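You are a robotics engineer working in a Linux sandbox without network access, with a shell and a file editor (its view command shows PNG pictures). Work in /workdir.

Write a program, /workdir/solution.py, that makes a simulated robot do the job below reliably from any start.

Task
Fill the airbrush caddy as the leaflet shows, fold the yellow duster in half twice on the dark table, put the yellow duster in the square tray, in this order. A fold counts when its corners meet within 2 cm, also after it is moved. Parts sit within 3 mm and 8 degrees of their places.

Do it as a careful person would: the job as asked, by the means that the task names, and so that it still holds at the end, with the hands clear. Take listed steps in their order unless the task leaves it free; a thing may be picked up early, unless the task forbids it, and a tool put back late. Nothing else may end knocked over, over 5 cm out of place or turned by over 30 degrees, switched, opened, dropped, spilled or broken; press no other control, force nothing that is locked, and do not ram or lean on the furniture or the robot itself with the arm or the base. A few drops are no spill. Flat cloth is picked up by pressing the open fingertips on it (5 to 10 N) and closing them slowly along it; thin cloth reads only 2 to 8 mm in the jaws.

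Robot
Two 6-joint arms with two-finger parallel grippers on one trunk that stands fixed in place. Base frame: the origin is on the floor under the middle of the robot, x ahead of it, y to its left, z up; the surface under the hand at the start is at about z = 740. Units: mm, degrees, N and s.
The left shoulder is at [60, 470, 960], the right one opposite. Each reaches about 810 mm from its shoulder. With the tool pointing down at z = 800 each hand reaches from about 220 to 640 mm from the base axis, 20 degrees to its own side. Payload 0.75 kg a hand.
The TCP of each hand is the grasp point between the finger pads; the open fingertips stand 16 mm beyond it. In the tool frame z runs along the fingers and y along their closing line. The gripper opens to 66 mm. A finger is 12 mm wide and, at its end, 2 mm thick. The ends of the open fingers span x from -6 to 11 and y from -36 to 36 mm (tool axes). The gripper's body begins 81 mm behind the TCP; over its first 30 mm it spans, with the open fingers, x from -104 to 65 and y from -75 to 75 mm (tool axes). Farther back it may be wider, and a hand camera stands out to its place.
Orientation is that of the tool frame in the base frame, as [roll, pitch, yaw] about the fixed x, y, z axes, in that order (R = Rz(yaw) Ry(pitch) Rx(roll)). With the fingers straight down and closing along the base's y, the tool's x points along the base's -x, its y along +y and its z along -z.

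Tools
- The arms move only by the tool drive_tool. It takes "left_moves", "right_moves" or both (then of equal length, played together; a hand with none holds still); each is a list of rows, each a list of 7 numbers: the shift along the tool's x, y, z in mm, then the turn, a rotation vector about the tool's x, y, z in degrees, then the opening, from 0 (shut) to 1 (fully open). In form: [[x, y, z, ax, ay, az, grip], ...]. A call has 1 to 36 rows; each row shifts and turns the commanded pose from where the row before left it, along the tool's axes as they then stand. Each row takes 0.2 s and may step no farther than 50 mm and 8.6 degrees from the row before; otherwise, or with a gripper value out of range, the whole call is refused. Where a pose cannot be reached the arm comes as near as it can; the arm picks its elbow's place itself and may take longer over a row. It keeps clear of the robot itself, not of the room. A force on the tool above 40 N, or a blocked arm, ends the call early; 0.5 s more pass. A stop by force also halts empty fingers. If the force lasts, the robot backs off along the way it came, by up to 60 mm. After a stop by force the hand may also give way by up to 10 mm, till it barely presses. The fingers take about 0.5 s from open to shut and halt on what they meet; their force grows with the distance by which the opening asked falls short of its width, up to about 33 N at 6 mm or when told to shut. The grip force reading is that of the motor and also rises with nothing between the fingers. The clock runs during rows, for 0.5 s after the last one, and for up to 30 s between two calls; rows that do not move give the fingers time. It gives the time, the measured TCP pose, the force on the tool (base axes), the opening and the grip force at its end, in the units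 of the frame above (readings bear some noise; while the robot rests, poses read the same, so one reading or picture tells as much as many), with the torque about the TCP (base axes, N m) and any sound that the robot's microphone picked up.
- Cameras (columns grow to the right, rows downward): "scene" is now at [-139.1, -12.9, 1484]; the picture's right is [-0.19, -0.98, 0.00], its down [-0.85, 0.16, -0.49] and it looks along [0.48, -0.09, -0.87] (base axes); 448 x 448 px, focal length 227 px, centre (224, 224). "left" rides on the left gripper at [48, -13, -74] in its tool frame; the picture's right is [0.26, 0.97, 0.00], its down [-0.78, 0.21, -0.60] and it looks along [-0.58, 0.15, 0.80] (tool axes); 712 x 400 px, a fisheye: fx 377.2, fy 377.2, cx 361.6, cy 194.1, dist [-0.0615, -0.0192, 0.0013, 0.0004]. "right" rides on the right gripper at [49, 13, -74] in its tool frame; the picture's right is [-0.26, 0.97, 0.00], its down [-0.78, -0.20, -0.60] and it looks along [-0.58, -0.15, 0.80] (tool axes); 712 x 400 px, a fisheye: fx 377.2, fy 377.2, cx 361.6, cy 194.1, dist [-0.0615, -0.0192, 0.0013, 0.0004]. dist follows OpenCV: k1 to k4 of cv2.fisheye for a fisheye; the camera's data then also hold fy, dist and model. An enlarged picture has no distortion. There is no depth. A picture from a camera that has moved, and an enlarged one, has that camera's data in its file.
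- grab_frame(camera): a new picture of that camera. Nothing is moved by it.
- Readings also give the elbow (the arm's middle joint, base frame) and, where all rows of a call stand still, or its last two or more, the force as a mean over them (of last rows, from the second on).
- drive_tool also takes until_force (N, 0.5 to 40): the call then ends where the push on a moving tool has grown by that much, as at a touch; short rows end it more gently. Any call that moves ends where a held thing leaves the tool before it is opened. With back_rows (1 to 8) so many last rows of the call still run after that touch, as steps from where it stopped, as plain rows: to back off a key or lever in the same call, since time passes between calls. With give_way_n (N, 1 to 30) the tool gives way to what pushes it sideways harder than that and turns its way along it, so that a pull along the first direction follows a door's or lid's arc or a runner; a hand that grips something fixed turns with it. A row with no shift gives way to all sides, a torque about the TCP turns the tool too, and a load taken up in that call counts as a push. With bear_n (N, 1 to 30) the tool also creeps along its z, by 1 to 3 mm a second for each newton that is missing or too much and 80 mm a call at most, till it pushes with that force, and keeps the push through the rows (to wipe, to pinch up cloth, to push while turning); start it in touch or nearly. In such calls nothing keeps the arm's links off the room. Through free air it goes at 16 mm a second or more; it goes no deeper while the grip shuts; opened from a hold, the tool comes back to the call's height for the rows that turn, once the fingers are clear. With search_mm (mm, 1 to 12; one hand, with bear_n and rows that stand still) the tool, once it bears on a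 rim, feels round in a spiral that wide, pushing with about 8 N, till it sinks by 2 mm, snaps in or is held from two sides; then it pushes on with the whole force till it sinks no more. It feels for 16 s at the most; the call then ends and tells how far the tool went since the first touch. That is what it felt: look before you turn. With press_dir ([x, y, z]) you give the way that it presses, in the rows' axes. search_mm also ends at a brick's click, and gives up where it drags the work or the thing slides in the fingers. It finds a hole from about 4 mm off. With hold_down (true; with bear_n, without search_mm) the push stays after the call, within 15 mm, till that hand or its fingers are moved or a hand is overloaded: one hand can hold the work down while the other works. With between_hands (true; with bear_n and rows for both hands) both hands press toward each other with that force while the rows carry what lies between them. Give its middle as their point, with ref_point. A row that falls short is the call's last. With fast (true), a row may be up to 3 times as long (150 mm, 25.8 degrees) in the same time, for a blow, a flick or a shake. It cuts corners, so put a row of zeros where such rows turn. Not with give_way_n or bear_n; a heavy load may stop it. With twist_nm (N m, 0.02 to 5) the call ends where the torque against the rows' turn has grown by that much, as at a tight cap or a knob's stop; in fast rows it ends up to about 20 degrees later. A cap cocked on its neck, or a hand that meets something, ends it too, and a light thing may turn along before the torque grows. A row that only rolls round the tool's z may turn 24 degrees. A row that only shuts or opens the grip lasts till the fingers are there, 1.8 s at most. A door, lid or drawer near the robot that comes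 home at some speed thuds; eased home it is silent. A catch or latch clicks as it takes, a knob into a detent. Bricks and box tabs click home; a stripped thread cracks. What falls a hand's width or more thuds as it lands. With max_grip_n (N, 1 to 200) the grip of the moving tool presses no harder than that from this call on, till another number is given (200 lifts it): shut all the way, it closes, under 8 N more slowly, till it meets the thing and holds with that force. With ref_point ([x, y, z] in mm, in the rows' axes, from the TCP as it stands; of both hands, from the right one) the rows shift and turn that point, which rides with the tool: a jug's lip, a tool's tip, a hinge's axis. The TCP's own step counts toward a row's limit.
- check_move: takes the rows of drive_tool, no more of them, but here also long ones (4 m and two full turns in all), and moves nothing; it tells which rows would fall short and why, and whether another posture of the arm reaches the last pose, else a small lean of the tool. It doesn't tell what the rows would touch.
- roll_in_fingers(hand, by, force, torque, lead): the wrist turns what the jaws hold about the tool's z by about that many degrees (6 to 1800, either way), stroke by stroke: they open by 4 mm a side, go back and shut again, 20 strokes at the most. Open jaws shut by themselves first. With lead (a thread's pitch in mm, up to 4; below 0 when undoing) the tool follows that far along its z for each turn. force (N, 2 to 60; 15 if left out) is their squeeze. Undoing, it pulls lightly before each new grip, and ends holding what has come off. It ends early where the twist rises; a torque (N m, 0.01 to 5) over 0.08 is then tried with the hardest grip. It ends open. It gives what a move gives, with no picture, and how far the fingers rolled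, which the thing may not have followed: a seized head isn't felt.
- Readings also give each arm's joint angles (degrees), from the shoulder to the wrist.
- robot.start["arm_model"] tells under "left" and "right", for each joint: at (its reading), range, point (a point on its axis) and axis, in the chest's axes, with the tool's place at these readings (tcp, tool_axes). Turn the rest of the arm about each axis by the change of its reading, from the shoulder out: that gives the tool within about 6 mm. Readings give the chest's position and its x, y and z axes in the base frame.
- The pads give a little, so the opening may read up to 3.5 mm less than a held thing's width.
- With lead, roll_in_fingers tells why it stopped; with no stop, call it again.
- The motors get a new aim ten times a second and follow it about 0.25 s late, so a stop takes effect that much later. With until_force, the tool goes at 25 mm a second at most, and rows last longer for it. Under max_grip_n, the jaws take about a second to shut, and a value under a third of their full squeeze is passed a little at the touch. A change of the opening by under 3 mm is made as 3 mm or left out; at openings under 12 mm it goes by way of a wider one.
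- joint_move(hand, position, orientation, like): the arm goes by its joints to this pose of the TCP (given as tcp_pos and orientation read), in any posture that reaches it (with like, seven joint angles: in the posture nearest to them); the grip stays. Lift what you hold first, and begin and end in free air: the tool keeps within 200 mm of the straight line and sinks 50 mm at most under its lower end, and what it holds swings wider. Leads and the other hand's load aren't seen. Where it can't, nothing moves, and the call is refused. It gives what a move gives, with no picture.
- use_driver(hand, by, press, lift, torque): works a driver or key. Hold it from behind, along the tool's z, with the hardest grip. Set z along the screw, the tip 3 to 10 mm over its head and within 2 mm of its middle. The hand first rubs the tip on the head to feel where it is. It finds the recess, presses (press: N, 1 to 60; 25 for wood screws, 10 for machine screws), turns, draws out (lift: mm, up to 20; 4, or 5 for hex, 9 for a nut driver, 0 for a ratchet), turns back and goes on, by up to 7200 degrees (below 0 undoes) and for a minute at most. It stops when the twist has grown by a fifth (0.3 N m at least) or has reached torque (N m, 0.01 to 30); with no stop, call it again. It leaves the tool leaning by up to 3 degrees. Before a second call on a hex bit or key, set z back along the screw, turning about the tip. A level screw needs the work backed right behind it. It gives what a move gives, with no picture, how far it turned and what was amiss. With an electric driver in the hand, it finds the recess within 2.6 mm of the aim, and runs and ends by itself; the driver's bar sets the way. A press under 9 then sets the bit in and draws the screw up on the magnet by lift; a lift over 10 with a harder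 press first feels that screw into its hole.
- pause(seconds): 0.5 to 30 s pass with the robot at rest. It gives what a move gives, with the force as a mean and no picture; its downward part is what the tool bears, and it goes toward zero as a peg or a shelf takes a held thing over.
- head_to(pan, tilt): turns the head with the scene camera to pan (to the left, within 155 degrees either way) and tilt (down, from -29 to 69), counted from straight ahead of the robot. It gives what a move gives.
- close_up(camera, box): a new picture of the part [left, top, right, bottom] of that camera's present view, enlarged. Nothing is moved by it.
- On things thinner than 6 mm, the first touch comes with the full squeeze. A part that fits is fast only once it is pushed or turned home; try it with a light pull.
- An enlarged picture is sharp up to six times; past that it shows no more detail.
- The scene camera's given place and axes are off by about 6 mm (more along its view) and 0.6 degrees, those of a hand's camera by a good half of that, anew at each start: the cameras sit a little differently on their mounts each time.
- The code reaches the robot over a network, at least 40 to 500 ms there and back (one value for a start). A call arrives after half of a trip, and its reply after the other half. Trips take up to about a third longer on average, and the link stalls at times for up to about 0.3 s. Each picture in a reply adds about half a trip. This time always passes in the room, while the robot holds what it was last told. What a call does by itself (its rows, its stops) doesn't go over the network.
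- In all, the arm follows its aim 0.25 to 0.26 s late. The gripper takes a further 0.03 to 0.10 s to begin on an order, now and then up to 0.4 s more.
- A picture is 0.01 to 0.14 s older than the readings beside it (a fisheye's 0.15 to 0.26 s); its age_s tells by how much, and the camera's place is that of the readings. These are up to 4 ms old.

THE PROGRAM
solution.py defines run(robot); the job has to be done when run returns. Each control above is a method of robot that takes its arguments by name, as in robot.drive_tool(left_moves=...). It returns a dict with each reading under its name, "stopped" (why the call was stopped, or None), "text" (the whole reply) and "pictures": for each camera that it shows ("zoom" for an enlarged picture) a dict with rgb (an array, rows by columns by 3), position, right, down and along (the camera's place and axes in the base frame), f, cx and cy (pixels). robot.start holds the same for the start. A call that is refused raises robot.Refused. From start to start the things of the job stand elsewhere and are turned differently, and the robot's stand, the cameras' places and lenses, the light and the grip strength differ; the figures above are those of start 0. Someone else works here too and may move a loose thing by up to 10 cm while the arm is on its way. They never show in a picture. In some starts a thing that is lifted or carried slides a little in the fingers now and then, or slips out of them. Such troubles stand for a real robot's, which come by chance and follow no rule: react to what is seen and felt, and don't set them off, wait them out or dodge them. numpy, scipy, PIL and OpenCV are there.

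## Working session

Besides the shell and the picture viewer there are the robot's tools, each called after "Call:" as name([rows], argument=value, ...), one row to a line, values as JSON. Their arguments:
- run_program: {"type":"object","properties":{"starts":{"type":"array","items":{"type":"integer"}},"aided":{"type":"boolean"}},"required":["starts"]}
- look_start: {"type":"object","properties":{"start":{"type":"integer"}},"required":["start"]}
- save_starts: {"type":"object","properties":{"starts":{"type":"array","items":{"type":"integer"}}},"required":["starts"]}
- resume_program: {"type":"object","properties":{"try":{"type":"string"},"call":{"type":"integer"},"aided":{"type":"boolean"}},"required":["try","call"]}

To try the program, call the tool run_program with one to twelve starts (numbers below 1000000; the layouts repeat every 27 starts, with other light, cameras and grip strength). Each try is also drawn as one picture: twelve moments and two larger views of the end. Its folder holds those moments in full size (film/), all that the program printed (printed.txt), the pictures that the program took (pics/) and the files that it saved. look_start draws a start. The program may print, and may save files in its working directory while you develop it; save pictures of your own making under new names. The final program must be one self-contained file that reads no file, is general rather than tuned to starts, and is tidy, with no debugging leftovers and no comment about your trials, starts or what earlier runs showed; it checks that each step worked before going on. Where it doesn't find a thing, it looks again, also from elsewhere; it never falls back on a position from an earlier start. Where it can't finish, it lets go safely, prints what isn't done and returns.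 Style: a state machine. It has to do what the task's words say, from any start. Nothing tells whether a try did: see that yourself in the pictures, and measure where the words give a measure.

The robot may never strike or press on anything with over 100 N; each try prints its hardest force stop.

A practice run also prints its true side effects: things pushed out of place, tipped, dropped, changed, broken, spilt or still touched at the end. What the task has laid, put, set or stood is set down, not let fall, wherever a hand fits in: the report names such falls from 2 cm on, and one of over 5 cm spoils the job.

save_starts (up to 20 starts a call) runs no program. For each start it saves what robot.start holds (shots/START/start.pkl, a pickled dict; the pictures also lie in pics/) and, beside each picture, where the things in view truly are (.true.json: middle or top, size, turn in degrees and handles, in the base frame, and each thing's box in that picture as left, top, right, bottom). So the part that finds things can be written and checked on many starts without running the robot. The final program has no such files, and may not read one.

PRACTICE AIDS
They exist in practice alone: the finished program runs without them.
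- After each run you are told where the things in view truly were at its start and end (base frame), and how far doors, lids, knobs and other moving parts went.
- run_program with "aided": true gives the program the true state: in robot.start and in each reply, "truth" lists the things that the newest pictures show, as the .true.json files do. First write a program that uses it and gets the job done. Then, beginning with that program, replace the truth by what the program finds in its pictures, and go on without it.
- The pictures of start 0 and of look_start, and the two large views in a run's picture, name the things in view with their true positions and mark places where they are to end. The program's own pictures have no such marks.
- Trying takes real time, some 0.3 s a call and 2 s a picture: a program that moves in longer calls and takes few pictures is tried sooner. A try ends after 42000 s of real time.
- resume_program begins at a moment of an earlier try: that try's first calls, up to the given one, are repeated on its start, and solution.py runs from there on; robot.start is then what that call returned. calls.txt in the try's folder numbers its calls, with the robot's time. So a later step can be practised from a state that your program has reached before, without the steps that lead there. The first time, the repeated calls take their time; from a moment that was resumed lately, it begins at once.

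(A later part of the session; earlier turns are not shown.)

```bash
cd /workdir; cat src/70_cloth.py; cat dev/drv/c6.py; cat dev/drv/util.py; cat dev/hooks.py
```

```text
# ------------------------------------------------------ handling the duster

TIP = np.array([3.5, 0, Fingers.TIP])       # the middle of the fingertips
P = dict(force=2, gap=5, opening=40, tilt=8, last_tilt=8, share=1, snap=0, stroke=15, release=14)  # dev


def tips_at(rotation, point):
    """Tool poses that have the fingertips at a point, for a rotation or a stack of them."""
    T = np.tile(np.eye(4), rotation.shape[:-2] + (1, 1))
    T[..., :3, :3], T[..., :3, 3] = rotation, point - rotation @ TIP
    return T


def tips(arm):
    return carry(arm.T, TIP)


class Pinch:
    """One or two hands that hold the duster. Their fingers close along `ahead`; `sides` tells for each
    whether its camera is to the left (1) or to the right (-1) of that. Points are rows, one for each hand."""
    LEANS = np.arange(-48, 49, 4.0)

    def __init__(self, world, sides, ahead):
        self.world, self.arms, self.sides, self.ahead = world, list(sides), sides, ahead
        self.attitudes, self.leans = None, None

    @property
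    def across(self):
        return np.cross(Z, self.ahead)

    @property
    def points(self):
        return np.array([tips(arm) for arm in self.arms])

    def reverse(self):
        """Call the opposite direction ahead."""
        self.ahead, self.attitudes = -self.ahead, -np.array(self.attitudes)
        self.sides, self.leans = {arm: -side for arm, side in self.sides.items()}, -self.leans

    def stance(self, points, tilt=0, free=True, opening=10):
        """Tool poses with the fingertips at the points: in reach, clear of each other and near to the last ones.
        They may lean sideways, and if they are free also differ from the wished tilt, which puts the wrist ahead."""
        attitudes = np.array(list(itertools.product(self.LEANS, self.LEANS if free else [tilt])))
        ranked = []
        for index, (arm, point) in enumerate(zip(self.arms, points)):
            upright = turn(Z * bearing(self.ahead))
            poses = tips_at(upright @ hinge(Y, attitudes[:, 1]) @ hinge(X, attitudes[:, 0]) @ pointing(-90 * self.sides[arm]), point)
            cost = (((attitudes - (self.leans[index], tilt)) / (6, 20)) ** 2).sum(1) + posture_cost(arm, poses)
            if self.attitudes is not None:
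                cost += (((attitudes - self.attitudes[index]) / 30) ** 2).sum(1)
            order, cloud = np.argsort(cost)[:min(150, np.isfinite(cost).sum())], hand_cloud(arm, opening)
            if len(order):
                gap = self.world.clearance(shifted(poses[order], Z * 6), cloud, off_walls=5)
                cost[order] += np.maximum(8 - gap, 0) ** 2 / 8
                order = order[gap > 2.5]
            ranked.append([(cost[k], attitudes[k], poses[k], carry(poses[k], cloud)) for k in order])
        for choice in sorted(itertools.product(*ranked), key=lambda choice: sum(option[0] for option in choice))[:3000]:
            _, attitudes, poses, clouds = zip(*choice)
            if len(clouds) == 1 or cKDTree(clouds[0]).query(clouds[1], distance_upper_bound=22)[0].min() > 22:
                self.attitudes = attitudes
                return np.array(poses)
        raise Trouble('the hands do not reach the duster')

    def standing(self, rotation, point, opening):
        """The tool pose whose fingertip ahead stands on the table, with its inner edge at a point."""
        side = np.sign(rotation[:, 1] @ self.ahead)
        T = tips_at(rotation, point - rotation[:, 1] * side * opening / 2)
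        sole = carry(T, [(x, side * (opening / 2 + y), Fingers.TIP) for x in (-2, 9) for y in (0, 2)])
        return shifted(T, Z * (TABLE_Z - sole[:, 2].min()))

    def approach(self, edges, near=False):
        """Bring the open fingers over points of the duster's edge, the one ahead just outside of it."""
        opening, tilt = P['opening'], P['tilt']
        self.starts = edges * (1, 1, 0) + Z * TABLE_Z + self.ahead * P['gap']
        middles = self.starts + (Z * np.sin(tilt * RAD) - self.ahead * np.cos(tilt * RAD)) * opening / 2 + 2 * Z
        for arm, T, start in zip(self.arms, self.stance(middles, tilt, False, opening), self.starts):
            over = shifted(self.standing(T[:3, :3], start, opening), Z * 8)
            if near:
                arm.move(shifted(over, Z * 20), opening, 0.4)
            else:
                travel(self.world, arm, shifted(over, Z * 25), opening)
            arm.move(shifted(over, Z), pace=0.3)
            arm.settle(over, TIP, 1.0, 2)
            note('approach', arm.name, carry(over, TIP), tips(arm), np.array(self.attitudes))  # dev

    def pressing(self, arm, poses):
        return arm.route(np.array(poses)) + arm.spring(-Z * P['force'], poses[-1])

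    def scoop(self):
        """Press the fingertips down and close them slowly, so that the duster's edge rises between them."""
        opening = P['opening']
        widths = np.r_[np.linspace(opening, P['snap'], int((opening - P['snap']) / 3.3) + 1), 0, 0]
        way = (opening - np.maximum(widths, 3)) * P['share']
        tilts = np.interp(widths, (14, opening), (P['last_tilt'] - P['tilt'], 0))
        poses = {arm: [self.standing(turn(self.across * tilt) @ arm.T[:3, :3], start - self.ahead * gone, width)
                       for width, gone, tilt in zip(widths, way, tilts)] for arm, start in zip(self.arms, self.starts)}
        row = 0
        for _ in range(3):
            drive({arm: np.vstack([arm.route(straight(arm.T, poses[arm][row], count=3)), self.pressing(arm, poses[arm][row:row + 1])])
                   for arm in self.arms}, free=False, max_grip_n=200)
            note('press', *[np.r_[tips(arm) - carry(poses[arm][row], TIP), arm.read('wrist_force')] for arm in self.arms])  # dev
            if not drive({arm: self.pressing(arm, poses[arm][row + 1:]) for arm in self.arms}, widths[row + 1:], False, True):
                break
            row = min(np.argmax(widths < min(arm.opening for arm in self.arms) + 1), len(widths) - 2)
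        note('closed', *[np.r_[tips(arm) - carry(poses[arm][-1], TIP), arm.read('wrist_force'), arm.opening, arm.read('grasp_force')] for arm in self.arms])  # dev

    def lift(self, height, pace=0.15):
        self.through([shifted(np.array([arm.T for arm in self.arms]), Z * height)], pace, 0)
        if min(arm.opening for arm in self.arms) < 0.4:
            raise Trouble('the pinch is empty')

    def through(self, stances, pace=0.4, opening=None):
        """Take the hands through stances, without a halt between them."""
        tip = pose(position=TIP)
        ways = np.array([[arm.T for arm in self.arms], *stances]).swapaxes(0, 1) @ tip
        twists = np.array([list(map(twist_between, way, way[1:])) for way in ways])
        marks = np.r_[0, np.cumsum(np.maximum(norm(twists[..., :3]) / 45, norm(twists[..., 3:]) / 8).max(0) + 0.01)]
        shares = np.interp(eased(int(2 + 1.5 * marks[-1] / pace)) * marks[-1], marks, np.arange(len(marks)))
        legs = np.minimum(shares.astype(int), len(stances) - 1)
        drive({arm: arm.route(np.array([twisted(way[leg], twist[leg] * (share - leg)) for leg, share in zip(legs, shares)]) @ inverse(tip))
               for arm, way, twist in zip(self.arms, ways, twists)}, opening, False)
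        note('through', np.array(self.attitudes).ravel(), *[np.r_[tips(arm) - way[-1, :3, 3], arm.opening] for arm, way in zip(self.arms, ways)])  # dev

    def way_to(self, start, end, turned=0, tilt=0):
        """Stances from one set of points to another, whose line and the fingers turn by an angle on the way."""
        count = int(max(norm(end - start).max() / 45, abs(turned) / 12)) + 1
        stances, spokes = [], start - start.mean(0)
        rest = end - start.mean(0) - spokes @ turn(Z * turned).T
        for share in np.arange(1, count + 1) / count:
            self.ahead = turn(Z * turned / count) @ self.ahead
            stances.append(self.stance(start.mean(0) + spokes @ turn(Z * turned * share).T + rest * share, tilt))
        return stances

    def go(self, *waypoints, turned=0, tilt=0, pace=0.4):
        """Take the fingertips through sets of points; on the last leg they turn by an angle."""
        stops = [self.points, *waypoints]
        self.through([stance for start, end in zip(stops, waypoints)
                      for stance in self.way_to(start, end, turned * (end is waypoints[-1]), tilt)], pace)

    def let_go(self):
        """Open the fingers a little and draw them off, up and ahead."""
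        drive({arm: [arm.q] for arm in self.arms}, P['release'], False)
        now = np.array([arm.T for arm in self.arms])
        self.through([shifted(now, self.ahead * P['stroke'] + Z * up) for up in (14, 45)], 0.3)

def true_corners(job):
    return np.array(truth_things(_last[0])['yellow duster']['own_corners'], float) + job.offset
def body_map(job, g):
    arm = job.arms[0]
    for n in range(14):
        y, z = g.choice([-60, 0, 100, 200]), g.choice([748, 748, 870, 1000]); yaw, tilt = g.choice([0, 90, 180, 270]), g.choice([0, 15, 30, 45])
        T = tips_at(turn(-Y * tilt) @ turn(-X * 20) @ pointing(yaw), np.array([400., y, z])); A = arm.aim; tw = twist_between(A, T)
        rows = [[*(tw[:3] @ A[:3, :3]), *(tw[3:] @ A[:3, :3]), 1]] + [[*(-X * 8 @ T[:3, :3]), 0, 0, 0, 1]] * 28
        try: text = job.link.robot.check_move(left_moves=rows)['text']
        except Exception as e: text = str(e)
        with open('body.pkl', 'ab') as f: pickle.dump((T, y, z, yaw, tilt, text), f)
def grab(job, t, ahead, groups, near, tag):
    left, right = job.arms; c = true_corners(job); P.update(t); s = int(np.sign(ahead[0]))
    pinch = Pinch(job.world, {left: s, right: -s}, ahead); pinch.leans = -s * np.array([1, -1]) * t['lean']
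    out = np.array([pinch.across * s, -pinch.across * s])
    edges = np.array([ahead * (c[k] @ ahead).max() + o * ((c[k] @ o).min() - i) for k, o, i in zip(groups, out, t['inset'])])
    pinch.approach(edges, near); pinch.scoop(); closed = pinch.points
    try: pinch.lift(22)
    except Trouble: pass
    for arm in job.arms: dump(arm.look(frame_at(tips(arm), 24)).rgb, f"{tag} {t['opening']} t{t['tilt']} s{t['share']}")
    snap(job, 'held')
    return pinch, dict(t, tag=tag, groups=groups, ahead=ahead, out=out, edges=edges, before=c, closed=closed, at=pinch.points, T=[a.T for a in job.arms], jaws=[a.opening for a in job.arms],
                       held=true_corners(job), attitudes=pinch.attitudes)
def drop(job, pinch, r, ends):
    pinch.go(ends, tilt=r['rtilt'], pace=.3); r.update(let=pinch.points, let_attitudes=pinch.attitudes, let_ahead=pinch.ahead); pinch.let_go(); snap(job, 'let go'); r['after'] = true_corners(job)
    with open('et.pkl', 'ab') as f: pickle.dump(r, f)
def trial(g, most):
    tilt = int(min(g.choice([0, 6, 12, 12, 20, 30]), most))
    return dict(opening=int(g.choice([24, 32, 44, 56])), tilt=tilt, last_tilt=int(g.choice([tilt, tilt, min(tilt, 4)])), share=float(g.choice([1, 1, 1.4, .5, 0 if tilt < 7 else 1])), force=float(g.choice([1, 2, 3.5])),
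                snap=int(g.choice([0, 13])), lean=g.choice([8, 20, 36], 2), inset=g.choice([12, 20], 2), gap=5, rtilt=int(g.choice([-25, 0, 20])), stroke=int(g.choice([0, 12, 20])), release=int(g.choice([12, 20])))
def run(robot):
    g = np.random.default_rng(int(os.getcwd().split('start')[-1]))
    def sequence():
        job = clear_duster(robot); world = job.world; _job[0] = job; wall('cloth')
        world.tray = find_tray(cloth_look(job, 'flat')); save_job(job, 'flat'); quiet(lambda: body_map(job, g))
        job.offset = (world.duster.corners.mean(0) - np.mean(truth_things(_last[0])['yellow duster']['own_corners'], 0)) * (1, 1, 0)
        c0 = true_corners(job); ahead = unit((c0[2] + c0[3] - c0[0] - c0[1]) * (1, 1, 0)); centre = c0.mean(0); most = 12 if centre[0] < 450 else 30
        for n in range(9):
            t = trial(g, most) if n < 6 else dict(trial(g, 8), opening=[44, 36, 50][n - 6], tilt=8, last_tilt=8, share=1, force=2, inset=np.array([18, 18]), lean=np.array([28, 12]))
            pinch, r = grab(job, t, ahead, [[2], [3]], n > 0, 'one')
            if n >= 6 and min(r['jaws']) > .4 and min(r['held'][2:, 2]) > 748: break
            t['rtilt'] = r['rtilt'] = min(t['rtilt'], most - 8)
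            ends = c0[[2, 3]] - r['out'] * t['inset'][:, None] - ahead * 12; ends[:, 2] = TABLE_Z + 6
            drop(job, pinch, r, ends)
        wall('tested'); pinch.reverse(); top = pinch.points; top[:, 0] = max(centre[0] - 170, 302); top[:, 2] = TABLE_Z + 120
        pinch.go(top); snap(job, 'risen'); c = true_corners(job)
        ends = c[[1, 0]] - r['out'] * 18 - pinch.ahead * 12; ends[:, 2] = TABLE_Z + 6; r.update(tag='fold', rtilt=int(g.choice([0, 20])), risen=c); P.update(stroke=15)
        pinch.go(ends - pinch.ahead * 60 + Z * 42, tilt=r['rtilt']); drop(job, pinch, r, ends); tell(_last[0], 'half'); wall('half'); c0 = true_corners(job)
        for n in range(5):
            t = trial(g, 30 if centre[0] < 500 else 12); t['lean'] = np.array([36, g.choice([8, 20, 36])])
            pinch, r = grab(job, t, -ahead, [[1, 2], [0, 3]], True, 'two')
            ends = c0[[1, 0]] - r['out'] * t['inset'][:, None] + ahead * 12; ends[:, 2] = TABLE_Z + 6
            drop(job, pinch, r, ends)
        wall('end')
    quiet(sequence)

def dump(rgb, tag):
    _state['n'] += 1; os.makedirs('ov', exist_ok=True); name = f"{_state['calls']:03d}_{_state['n']:03d}"
    im = rgb[:, :, ::-1].copy(); cv2.putText(im, name + ' ' + tag, (5, 22), 0, .6, (0, 255, 0), 2); cv2.imwrite(f'ov/{name}_c_{tag.replace(" ", "_")}.jpg', im)
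def tell(r, tag):
    d = truth_things(r).get('yellow duster')
    if d:
        c = np.array(d['own_corners'])
        note('TRUTH', tag, str(c.astype(int).tolist()), d.get('lies_open'), d.get('top_z'), 'pairs', norm(c[0] - c[3]), norm(c[1] - c[2]), 'all', norm(c[:, None] - c).max())
def handsnap(arm, tag, points=None):
    v = arm.look(frame_at(carry(arm.T, (0, 0, 16)), 55) if points is None else points); dump(v.rgb, tag); return v
def cloth_look(job, tag):
    view = job.look_over(job.world.duster.middle - 100 * Y); tell(_last[0], tag)
    pickle.dump(dict(rgb=view.rgb, f=view.f, centre=view.centre, T=view.T, balance=view.balance), open(f'{tag}.pkl', 'wb'))
    job.world.duster = d = Cloth(view); note('cloth', d.corners[:, :2].ravel(), d.area, d.whole)
    dump(job.head.glance(frame_at(d.middle, 140)).rgb, tag); return view
_last = [None]; _job = [None]; _call2 = Link.call
def _keep(self, c, **k):
    _last[0] = r = _call2(self, c, **k); return r
Link.call = _keep
def snap(job, tag, half=160):
    dump(job.head.glance(frame_at((job.world.tray.middle if 'tray' in _state else job.world.duster.middle) + 40 * Z - 20 * X, half)).rgb, tag); tell(_last[0], tag)
def wall(tag): note('WALL', tag, time.strftime('%H:%M:%S'))
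def clear_duster(robot):
    wall('start'); job = Job(robot); job.survey(); d = job.world.duster
    hull = cv2.convexHull(np.float32(d.outline[:, :2]))
    on = [n for n, p in job.world.parts.items() if cv2.pointPolygonTest(hull, tuple(map(float, p.middle[:2])), True) > -38]
    note('ON', str(on))
    Job.waiting = property(lambda self: [n for n in self.PARTS if n in on and n not in self.placed and self.failures[n] < 4])
    job.run(job.fill); cloth_look(job, 'cleared')
    job.alone(job.arms[0]); calibrate_over_duster(job.world, job.arms[0], 2); job.alone(job.arms[1])
    return job

def quiet(f):
    import traceback
    try: f()
    except Exception as e: note('CRASH', traceback.format_exc()[-700:])
Job.finish = lambda self: None


# ======================================================== dev hooks
import pickle, time, os
np.set_printoptions(linewidth=200, suppress=True, precision=2)
_LOG = []
_state = {'n': 0, 'calls': 0, 'pics': 0, 't': 0}
def note(*a):
    with open('notes.txt', 'a') as f:
        print(f"[{_state['calls']} {_state['t']:.0f}s]", *[np.round(x, 2) if isinstance(x, (np.ndarray, float, list)) else x for x in a], file=f)
def _overlay(view, thing, T, others, tag):
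    im = (255 * (view.rgb[:, :, ::-1] / 255) ** .75).astype('u1').copy()
    for TT, col in ((thing.T, (255, 255, 0)), (T, (255, 0, 255))):
        p, _ = view.outline(thing.at(TT), others)
        for u, v in view.project(carry(TT, p))[::1 if TT is T else 3] - .5: cv2.circle(im, (int(u * 16), int(v * 16)), 18, col, -1, cv2.LINE_AA, 4)
    _state['n'] += 1; os.makedirs('ov', exist_ok=True); name = f"{_state['calls']:03d}_{_state['n']:03d}"
    cv2.putText(im, name + ' ' + tag, (5, 22), 0, .7, (0, 255, 0), 2); cv2.imwrite(f'ov/{name}.jpg', im)
_search = search
def search(thing, view, doubt, others=()):
    f = _search(thing, view, doubt, others)
    note('  search', thing.name, twist_between(thing.T, f.T), round(f.found, 2), f.count)
    _overlay(view, thing, f.T, others, f'{thing.name} {f.found:.2f}')
    return f
_call = Link.call
def _logged(self, control, **k):
    r = _call(self, control, **k); _state['calls'] += 1; _state['t'] = r.get('time_s', _state['t'])
    if r.get('stopped'): note('STOPPED', r['stopped'])
    if control == 'drive_tool': [note('TEXT', l[:200]) for l in r['text'].split('\n') if any(w in l for w in ('reach', 'heard', 'sound'))]
    with open('calls.pkl', 'ab') as f: pickle.dump((control, k, dict(r)), f)
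    return r
Link.call = _logged
def truth_things(reply):
    t = reply.get('truth') or []
    return {x['name']: x for x in (t['things'] if isinstance(t, dict) else t)}

_find = Finder.find
def _find_logged(self, names):
    t0 = time.process_time(); found = _find(self, names); v = self.view
    _state['n'] += 1; name = f"{_state['calls']:03d}_{_state['n']:03d}"; os.makedirs('ov', exist_ok=True)
    pickle.dump(dict(rgb=v.rgb, f=v.f, centre=v.centre, T=v.T, balance=v.balance, hand=v.hand and (v.hand.shape.half * 2 - 1, v.hand.T), caddy=self.world.caddy.T,
                     parts={n: p.T for n, p in self.world.parts.items()}, names=names), open(f'ov/{name}.pkl', 'wb'))
    im = (255 * (v.rgb[:, :, ::-1] / 255) ** .75).astype('u1').copy()
    for t in found.values():
        for u, w in v.project(carry(t.T, v.outline(t)[0])) - .5: cv2.circle(im, (int(u * 16), int(w * 16)), 14, (255, 0, 255), -1, cv2.LINE_AA, 4)
        rival = max([m for m, o in self.all if o.name == t.name and (norm(o.middle - t.middle) > 8 or angle(o.T[:3, 2], t.T[:3, 2]) > 30)] + [0])
        if len(names) < 3 or not t.plain or t.merit < .9 or rival > t.merit - .1:
            note('  found', t.name, t.middle, t.T[:3, 2], round(t.merit, 2), np.array(t.why), 'rival', round(rival, 2))
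    cv2.putText(im, name + ' find', (5, 22), 0, .7, (0, 255, 0), 2); cv2.imwrite(f'ov/{name}.jpg', im)
    note('FIND', len(found), 'of', len(names), str([n for n in names if n not in found]), round(time.process_time() - t0), 's')
    return found
Finder.find = _find_logged
def _freeze(o):
    for k in ('AIRBRUSH', 'CADDY', 'BOARD', 'TRAY'):
        if o is globals()[k]: return ('@', k)
    for k in KIT:
        if o is KIT[k][0]: return ('@kit', k)
    if isinstance(o, (Link, Planner)): return ('@' + type(o).__name__,)
    if globals().get(type(o).__name__) is type(o) and hasattr(o, '__dict__') and not isinstance(o, dict): return ('@obj', type(o).__name__, _freeze(o.__dict__))
    if type(o) is dict: return {k: _freeze(v) for k, v in o.items()}
    if type(o) is list: return [_freeze(v) for v in o]
    return o
def _thaw(o, link):
    if type(o) is tuple and o and isinstance(o[0], str) and o[0][0] == '@':
        if o[0] == '@': return globals()[o[1]]
        if o[0] == '@kit': return KIT[o[1]][0]
        if o[0] == '@Link': return link
        if o[0] == '@Planner': return None
        x = object.__new__(globals()[o[1]]); x.__dict__.update(_thaw(o[2], link)); return x
    if type(o) is dict: return {k: _thaw(v, link) for k, v in o.items()}
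    if type(o) is list: return [_thaw(v, link) for v in o]
    return o
def save_job(job, tag):
    os.makedirs('jobs', exist_ok=True); pickle.dump((_freeze(job), dict(_state)), open(f"jobs/{_state['calls']}.pkl", 'wb')); note('STATE', tag)
def load_job(robot, path):
    frozen, state = pickle.load(open(path, 'rb')); link = Link(robot); job = _thaw(frozen, link); _state.update(state)
    job.world.__dict__.pop('floors', 0); job.world.set_caddy(job.world.caddy.T); job.planner = Planner(job.world, job.arms); return job
```

```bash
cd /workdir; cat src/10_geometry.py src/40_arm.py
```

```text
"""Fill the airbrush caddy, fold the duster twice and lay it in the tray.

Units are mm and degrees. A pose is a 4x4 matrix. A twist is a shift and a
rotation vector, in world axes, about the origin of the pose it applies to.
The world is the robot's base frame as the levelled scene camera sees it.
"""
import itertools
import re
from collections import Counter

import cv2
import numpy as np
from scipy.linalg import block_diag
from scipy.spatial import cKDTree
from scipy.spatial.transform import Rotation

cv2.setNumThreads(1)

X, Y, Z = np.eye(3)
RAD = np.pi / 180


# ---------------------------------------------------------------- geometry

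def norm(v):
    return np.linalg.norm(v, axis=-1)


def unit(v):
    v = np.asarray(v, float)
    return v / np.maximum(norm(v), 1e-9)[..., None]


def turn(vector):
    return cv2.Rodrigues(np.asarray(vector, float) * RAD)[0]


def turn_of(matrix):
    return Rotation.from_matrix(matrix).as_rotvec() / RAD


def angle(a, b):
    return np.arccos(np.clip(unit(a) @ unit(b), -1, 1)) / RAD


def bearing(v):
    return np.arctan2(v[1], v[0]) / RAD


def towards(heading):
    return np.array([np.cos(heading * RAD), np.sin(heading * RAD), 0.0])


def wrap(degrees):
    return (degrees + 180) % 360 - 180


def pose(rotation=None, position=(0, 0, 0)):
    T = np.eye(4)
    if rotation is not None:
        T[:3, :3] = rotation
    T[:3, 3] = position
    return T


def inverse(T):
    return pose(T[:3, :3].T, -T[:3, :3].T @ T[:3, 3])


def carry(T, points):
    return np.asarray(points) @ T[:3, :3].T + T[:3, 3]


def shifted(T, shift):
    T = T.copy()
    T[..., :3, 3] += shift
    return T


def twisted(T, twist):
    T = shifted(T, twist[:3])
    T[..., :3, :3] = turn(twist[3:]) @ T[..., :3, :3]
    return T


def twist_between(A, B):
    return np.r_[B[:3, 3] - A[:3, 3], turn_of(B[:3, :3] @ A[:3, :3].T)]


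def lever(arm):
    """The matrix that restates a twist about a point `arm` away."""
    M = np.eye(6)
    M[:3, 3:] = np.cross(np.eye(3), arm).T * RAD
    return M


def swing(a, b):
    """The shortest rotation that takes direction a to direction b."""
    axis = np.cross(a, b)
    if norm(axis) < 1e-6:
        axis = np.cross(a, X if abs(unit(a)[0]) < 0.7 else Y)
    return turn(unit(axis) * angle(a, b))


def spread(shift, tilt, axes=None):
    """Covariance of a twist from standard deviations along the given axes."""
    B = np.diag(np.r_[np.ones(3) * shift, np.ones(3) * tilt])
    if axes is not None:
        B = np.kron(np.eye(2), axes) @ B
    return B @ B.T


def pointing(heading, lean=0.0):
    """Tool axes: fingers down, then leaning towards a heading, camera behind."""
    return turn(Z * heading) @ turn(-Y * lean) @ np.diag([-1.0, 1.0, -1.0])


# -------------------------------------------------------------------- arms

class Trouble(Exception):
    """A step did not work as planned."""


class Link:
    """The robot's controls and its newest readings."""

    def __init__(self, robot):
        self.robot, self.readings = robot, robot.start

    def call(self, control, **arguments):
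        try:
            reply = getattr(self.robot, control)(**arguments)
        except self.robot.Refused as refusal:
            raise Trouble(f'{control} was refused: {refusal}') from refusal
        if 'left_tcp_pos' in reply:
            self.readings = reply
        return reply


def hinge(axis, degrees):
    """Rotations about one base axis, for any array of angles."""
    cross = np.cross(np.eye(3), axis)
    radians = np.asarray(degrees)[..., None, None] * RAD
    return np.eye(3) + np.sin(radians) * cross + (1 - np.cos(radians)) * cross @ cross


class Chain:
    """An arm's kinematics as its motors read them. Works on stacks of poses and of joint angles."""
    UPPER_ARM, FOREARM, HAND = np.array([59.55, 0, 300]), 300.0, 199.74

    def __init__(self, side):
        self.side, self.shoulder = side, np.array([60, 470 * side, 960.0])

    def forward(self, q):
        q = np.moveaxis(q, -1, 0)
        upper = hinge(Z, -self.side * q[0]) @ hinge(Y, q[1])
        fore = upper @ hinge(Y, q[2])
        tool = fore @ hinge(Z, -self.side * q[3]) @ hinge(Y, q[4]) @ hinge(Z, -self.side * q[5])
        T = np.tile(np.eye(4), q.shape[1:] + (1, 1))
        T[..., :3, :3] = tool
        T[..., :3, 3] = self.shoulder + upper @ self.UPPER_ARM + fore[..., 2] * self.FOREARM + tool[..., 2] * self.HAND
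        return T

    def joints(self, T):
        """Joint angles with the elbow up; the elbow is straight where the pose is out of reach."""
        x, y, z = np.moveaxis(T[..., :3, 3] - T[..., :3, 2] * self.HAND - self.shoulder, -1, 0)
        upper, crook = norm(self.UPPER_ARM), np.arctan2(self.UPPER_ARM[0], self.UPPER_ARM[2])
        cosine = (x * x + y * y + z * z - upper ** 2 - self.FOREARM ** 2) / (2 * upper * self.FOREARM)
        bend = np.arccos(np.clip(cosine, -1, 1))
        lift = np.arctan2(np.hypot(x, y), z) - np.arctan2(self.FOREARM * np.sin(bend), upper + self.FOREARM * np.cos(bend))
        swivel = np.arctan2(y, x)
        wrist = hinge(Y, -(lift + bend) / RAD) @ hinge(Z, -swivel / RAD) @ T[..., :3, :3]
        return np.stack([-self.side * swivel, lift - crook, bend + crook,
                         -self.side * np.arctan2(wrist[..., 1, 2], wrist[..., 0, 2]),
                         np.arccos(np.clip(wrist[..., 2, 2], -1, 1)),
                         -self.side * np.arctan2(wrist[..., 2, 1], -wrist[..., 2, 0])], -1) / RAD


class Calibration:
    """A Kalman filter for how the true hand and its camera lie off the readings."""
    OFFSET, SAG, BASE, MOUNT, LOCAL = slice(0, 6), slice(6, 12), slice(12, 18), slice(18, 24), slice(24, 30)
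    LOCAL_DOUBT = spread(1.5, 0.3)

    def __init__(self, chain, mount):
        self.chain, self.mount, self.state = chain, mount, np.zeros(30)
        self.doubt = block_diag(np.eye(6) * 2.0 ** 2, np.eye(6) * 0.6 ** 2, spread([7, 7, 3], [0.25, 0.25, 0.7]),
                                spread([2.2, 2.2, 5.5], 0.35, mount[:3, :3]), self.LOCAL_DOUBT)

    def bend(self, q, state):
        """What the true joint angles have over the read ones: offsets, and sag under the arm's weight."""
        _, upper, elbow, roll, pitch, _ = np.moveaxis(q * RAD, -1, 0)
        fore = upper + elbow
        loads = [0 * fore, 0.6 * (np.sin(upper + 0.2) + np.sin(fore)), np.sin(fore),
                 np.sin(fore) * np.sin(roll) * np.sin(pitch),
                 np.cos(fore) * np.sin(pitch) + np.sin(fore) * np.cos(roll) * np.cos(pitch), 0 * fore]
        return state[self.OFFSET] + state[self.SAG] * np.stack(loads, -1)

    def base(self, state):
        shoulder = pose(position=self.chain.shoulder)
        return twisted(shoulder, state[self.BASE]) @ inverse(shoulder)

    def tool(self, q, state=None):
        state = self.state if state is None else state
        return twisted(self.base(state) @ self.chain.forward(q + self.bend(q, state)), state[self.LOCAL])

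    def joints(self, T):
        true = self.chain.joints(inverse(self.base(self.state)) @ twisted(T, -self.state[self.LOCAL]))
        return true - self.bend(true - self.bend(true, self.state), self.state)

    def camera(self, q, state=None):
        state = self.state if state is None else state
        return self.tool(q, state) @ twisted(self.mount, state[self.MOUNT])

    def sensitivity(self, apparent):
        """How the state changes `apparent(state)`, a pose."""
        now = apparent(self.state)
        return np.array([twist_between(now, apparent(self.state + 0.01 * e)) / 0.01 for e in np.eye(30)]).T

    def learn(self, H, doubt, twist, information):
        """Take in that a thing, expected with covariance `doubt`, was seen off by `twist`."""
        weight = np.linalg.inv(doubt)
        gain = self.doubt @ H.T @ weight
        self.state = self.state - gain @ twist
        self.doubt = self.doubt - gain @ (doubt - np.linalg.inv(weight + information)) @ gain.T

    def wander(self, travel):
        """The error that the joint model leaves changes as the arm moves."""
        keep = np.ones(30)
        keep[self.LOCAL] = np.exp(-travel / 400 - 0.002)
        self.state, self.doubt = self.state * keep, self.doubt * np.outer(keep, keep)
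        self.doubt[self.LOCAL, self.LOCAL] += self.LOCAL_DOUBT * (1 - keep[-1] ** 2)


def eased(count):
    t = np.arange(1, count + 1) / count
    return t * t * (3 - 2 * t)


def row_count(A, B, pace):
    """How many rows an eased move takes at a share of the top speed."""
    twist = twist_between(A, B)
    return int(np.ceil(1 + 1.5 * max(norm(twist[:3]) / 45, norm(twist[3:]) / 8) / pace))


def straight(A, B, pace=0.6, count=None):
    twist = twist_between(A, B)
    return np.array([twisted(A, twist * t) for t in eased(count or row_count(A, B, pace))])


class Arm:
    """One arm. Poses are true tool poses in the world; routes are lists of read joint angles."""
    LOWEST = np.array([-150, -90, 19, -160, 8, -172])
    HIGHEST = np.array([150, 68.5, 165, 160, 122, 172])
    STIFFNESS = np.array([1.4, 1.4, 1.4, 1.4, 1.4, 1.4])     # N m per degree
    WIDEST, LEAST_STEP = 66.0, 0.025

    def __init__(self, link, name):
        self.link, self.name, self.side = link, name, 1 if name == 'left' else -1
        self.chain = Chain(self.side)
        self.lens = link.robot.start['pictures'][name]
        self.calibration = Calibration(self.chain, inverse(self.read_pose()) @ camera_pose(self.lens))
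        self.calibrated, self.last_look = False, self.q
        # Friction: what each joint reads over its command after moving down (row 0) or up (row 1).
        self.lag = np.array([[0.3, 1.8, 1.1, 0.25, 0.15, 0.35], [-0.3, 0.2, 0.1, -0.25, -0.15, -0.35]])
        self.aim, self.aim_known = self.chain.forward(self.q - self.lag.mean(0)), False
        self.grip, self.held, self.parked = 1.0, None, False
        self.tones = np.float32([5.25, -0.04, 0])

    def read(self, key):
        return self.link.readings[f'{self.name}_{key}']

    def read_pose(self):
        return pose(Rotation.from_euler('xyz', self.read('orientation'), degrees=True).as_matrix(), self.read('tcp_pos'))

    @property
    def q(self):
        coarse = np.delete(np.array(self.read('joint angles'), float), 2)
        fine = self.chain.joints(self.read_pose())
        return fine if abs(fine - coarse).max() < 2 else coarse

    @property
    def T(self):
        return self.calibration.tool(self.q)

    def uncertainty(self, T):
        """The standard deviation of the tool's place at a pose, in mm."""
        q = self.calibration.joints(T)
        H = self.calibration.sensitivity(lambda state: self.calibration.tool(q, state))[:3]
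        return np.sqrt(np.linalg.eigvalsh(H @ self.calibration.doubt @ H.T)[-1])

    @property
    def opening(self):
        return self.read('opening')

    def margin(self, q):
        """Degrees to the nearest limit of each joint."""
        return np.minimum(q - self.LOWEST, self.HIGHEST - q)

    def route(self, poses):
        q = self.calibration.joints(poses)
        if self.margin(q).min() < -1.4 or abs(np.diff(np.vstack([self.q, q]), axis=0)).max() > 60:
            raise Trouble('a pose is out of reach')
        return q

    def aims(self, route):
        """Commanded poses that lead the joints along a route in spite of their friction."""
        lag, before, out = self.q - self.chain.joints(self.aim), self.q, []
        for q in route:
            moving = abs(q - before) > self.LEAST_STEP
            lag = np.where(moving, self.lag[(q > before) * 1, np.arange(6)], lag)
            before = np.where(moving, q, before)
            out.append(self.chain.forward(before - lag))
        return out

    def learn_lag(self, before, route):
        """Update the friction estimate from where a free move ended."""
        lag = self.q - self.chain.joints(self.aim)
        steps = np.diff(np.vstack([before, route]), axis=0)
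        for joint, asked in enumerate(steps.T):
            tail = np.cumsum(asked[::-1])
            if abs(tail).max() > self.LEAST_STEP:
                up = int(tail[np.argmax(abs(tail) > self.LEAST_STEP)] > 0)
                change = lag[joint] - self.lag[up, joint]
                self.lag[up, joint] += 0.6 * change
                self.lag[1 - up, joint] += 0.3 * change * (len(route) > 8)
        middle, half = self.lag.mean(0), np.maximum((self.lag[0] - self.lag[1]) / 2, 0.02)
        self.lag = middle + np.outer((1, -1), half)

    def follow(self, route, opening=None, free=True, **options):
        return drive({self: route}, opening, free, **options)

    def move(self, T, opening=None, pace=0.6, free=True, **options):
        """Go straight to a pose."""
        return self.follow(self.route(straight(self.T, T, pace)), opening, free, **options)

    def miss(self, T, point):
        """How far a point of the tool is from where the pose T would put it."""
        return carry(T, point) - carry(self.T, point)

    def settle(self, T, point=(0, 0, 10), within=0.6, tries=3):
        """Correct the pose until a point of the tool is in its place; the wrist, which sticks, is left alone."""
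        if norm(twist_between(self.T, T)[3:]) > 1.5:
            self.move(T, pace=0.3)
        for _ in range(tries):
            q, miss = self.q, self.miss(T, point)
            if norm(miss * (1, 1, 0.5)) < within:
                break
            now = carry(self.T, point)
            J = np.array([carry(self.calibration.tool(q + step), point) - now for step in np.eye(6)[:3]]).T
            step = np.r_[np.linalg.solve(J.T @ J + 0.3 * np.eye(3), J.T @ miss), 0, 0, 0]
            self.follow(q + step * np.array([[0.5], [1]]))

    def jump(self, q):
        """Go by joint_move, which also tells the commanded pose anew."""
        aim = self.chain.forward(q - self.lag.mean(0))
        reply = self.link.call('joint_move', hand=self.name, position=aim[:3, 3].tolist(),
                               orientation=Rotation.from_matrix(aim[:3, :3]).as_euler('xyz', degrees=True).tolist(),
                               like=np.insert(q, 2, 0).tolist())
        self.aim, self.aim_known = aim, not reply['stopped']

    def bear(self, force, direction=-Z, rows=3, **options):
        """Stand still and push along a direction with a force."""
        return self.follow([self.q] * rows, free=False, expect_stop=True, bear_n=force,
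                           press_dir=(direction @ self.T[:3, :3]).tolist(), **options)

    def spring(self, force, T):
        """How far the soft joints must be asked beyond a pose to push with a force on what the tool touches there."""
        q = self.calibration.joints(T)
        reach = np.array([self.calibration.tool(q + step)[:3, 3] - T[:3, 3] for step in np.eye(6)]) / RAD / 1000
        return reach @ force / self.STIFFNESS

    def check_hold(self, width):
        if self.opening < width - 6:
            name, self.held = self.held.name, None
            raise Trouble(f'the {name} has slipped from the fingers')

    def set_opening(self, opening, **options):
        self.follow([self.q], opening, False, **options)

    def look(self, points):
        """An enlarged picture of the hand camera that holds the points."""
        self.calibration.wander(abs(self.q - self.last_look) @ (8, 8, 6, 4, 4, 2))
        self.last_look = self.q
        T, lens = self.calibration.camera(self.q), self.lens
        local = carry(inverse(T), points)
        off_axis = np.minimum(np.arctan2(norm(local[:, :2]), local[:, 2]), 1.0)
        radius = off_axis * (1 + np.polyval([*lens['dist'][::-1], 0], off_axis ** 2))
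        uv = unit(local[:, :2]) * radius[:, None] * lens['f'] + (lens['cx'], lens['cy'])
        size = np.array(lens['rgb'].shape[1::-1])
        half = np.minimum(np.clip(np.ptp(uv, axis=0).max() / 2 + 6, 65, 260), size / 2)
        centre = np.clip((uv.min(0) + uv.max(0)) / 2, half, size - half)
        box = np.r_[centre - half, centre + half].astype(int).tolist()
        picture = self.link.call('close_up', camera=self.name, box=box)['pictures']['zoom']
        view = View(picture['rgb'], picture['f'], (picture['cx'], picture['cy']), T,
                    Thing('fingers', Fingers(self.opening), self.T))
        balance(view, self.tones)
        return view

    def observe(self, view, thing, others=(), least=0.5):
        """Find a thing near its expected pose, and learn about the arm from it. Gives the thing as seen, or None."""
        calibration, q = self.calibration, self.q
        seen_from_camera = inverse(view.T) @ thing.T
        H = calibration.sensitivity(lambda state: calibration.camera(q, state) @ seen_from_camera)
        doubt = H @ calibration.doubt @ H.T + thing.doubt
        found = search(thing, view, doubt, others)
        if found.found < least or found.count < 20:
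            return None
        if surprise(thing.T, found.T, doubt) < 45:
            calibration.learn(H, doubt, twist_between(thing.T, found.T), found.information / 4)
        correction = calibration.camera(q) @ inverse(view.T)
        view.T, view.hand = calibration.camera(q), view.hand.at(self.T)
        seen = thing.at(correction @ found.T)
        seen.doubt = np.linalg.inv(np.linalg.inv(thing.doubt) + found.information / 20) + spread(0.7, 0.7)
        return seen

    def find_fingertips(self):
        """Learn where the hand camera sits from the fingertips in its picture."""
        calibration, tips = self.calibration, Thing('fingertips', Fingertips(self.opening), np.eye(4))
        view = self.look(carry(self.T, [(x, y, 16) for x in (-25, 20) for y in (-55, 55)]))
        view.T, view.hand = twisted(calibration.mount, calibration.state[calibration.MOUNT]), None
        H = calibration.sensitivity(lambda state: twisted(calibration.mount, state[calibration.MOUNT]) @ inverse(view.T))
        doubt = H @ calibration.doubt @ H.T + spread(0.15, 0.2)
        found = search(tips, view, doubt)
        if found.found > 0.6:
            calibration.learn(H, doubt, twist_between(tips.T, found.T), found.information / 4)
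        return found.found > 0.6


def drive(routes, opening=None, free=True, expect_stop=False, tremble=0, **options):
    """Play routes of equal length for one or both arms. `opening` is one width or one for each row."""
    arms = list(routes)
    link, before = arms[0].link, [arm.q for arm in arms]
    aims = [arm.aims(routes[arm]) for arm in arms]
    rows = [[] for _ in arms]
    for index, goals in enumerate(zip(*aims)):
        twists = [twist_between(arm.aim, goal) for arm, goal in zip(arms, goals)]
        pieces = int(max(max(norm(twist[:3]) / 49, norm(twist[3:]) / 8.5) for twist in twists)) + 1
        for arm, twist, moves in zip(arms, twists, rows):
            if opening is not None:
                arm.grip = float(np.clip(np.broadcast_to(opening, len(aims[0]))[index] / arm.WIDEST, 0, 1))
            for _ in range(pieces):
                moves.append([*(twist[:3] @ arm.aim[:3, :3] / pieces), *(twist[3:] @ arm.aim[:3, :3] / pieces), arm.grip])
                arm.aim = twisted(arm.aim, twist / pieces)
    for arm, moves in zip(arms, rows):
        moves.append([0, 0, 0, 0, 0, 0, arm.grip])
        arm.parked = False
        for index, row in enumerate(moves[:len(moves) // 2 * 2]):
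            row[0] += tremble * (-1) ** index
    calls = np.array_split(np.array(rows), (len(rows[0]) + 35) // 36, axis=1)
    for call in calls:
        try:
            reply = link.call('drive_tool', **options, **{f'{arm.name}_moves': moves.tolist() for arm, moves in zip(arms, call)})
            short = max(map(float, re.findall(r'short by ([\d.]+) mm', reply['text'])), default=0)
            stopped = reply['stopped'] or (short > 4 and 'a pose was not reached')
        except Trouble as refusal:
            stopped = str(refusal)
        if stopped or 'bear_n' in options:
            for arm in arms:
                arm.aim, arm.aim_known = arm.chain.forward(arm.q - arm.lag.mean(0)), False
        if stopped:
            if expect_stop:
                return stopped
            raise Trouble(f'the move was stopped: {stopped}')
    if free:
        for arm, q in zip(arms, before):
            arm.learn_lag(q, routes[arm])
    return None
```

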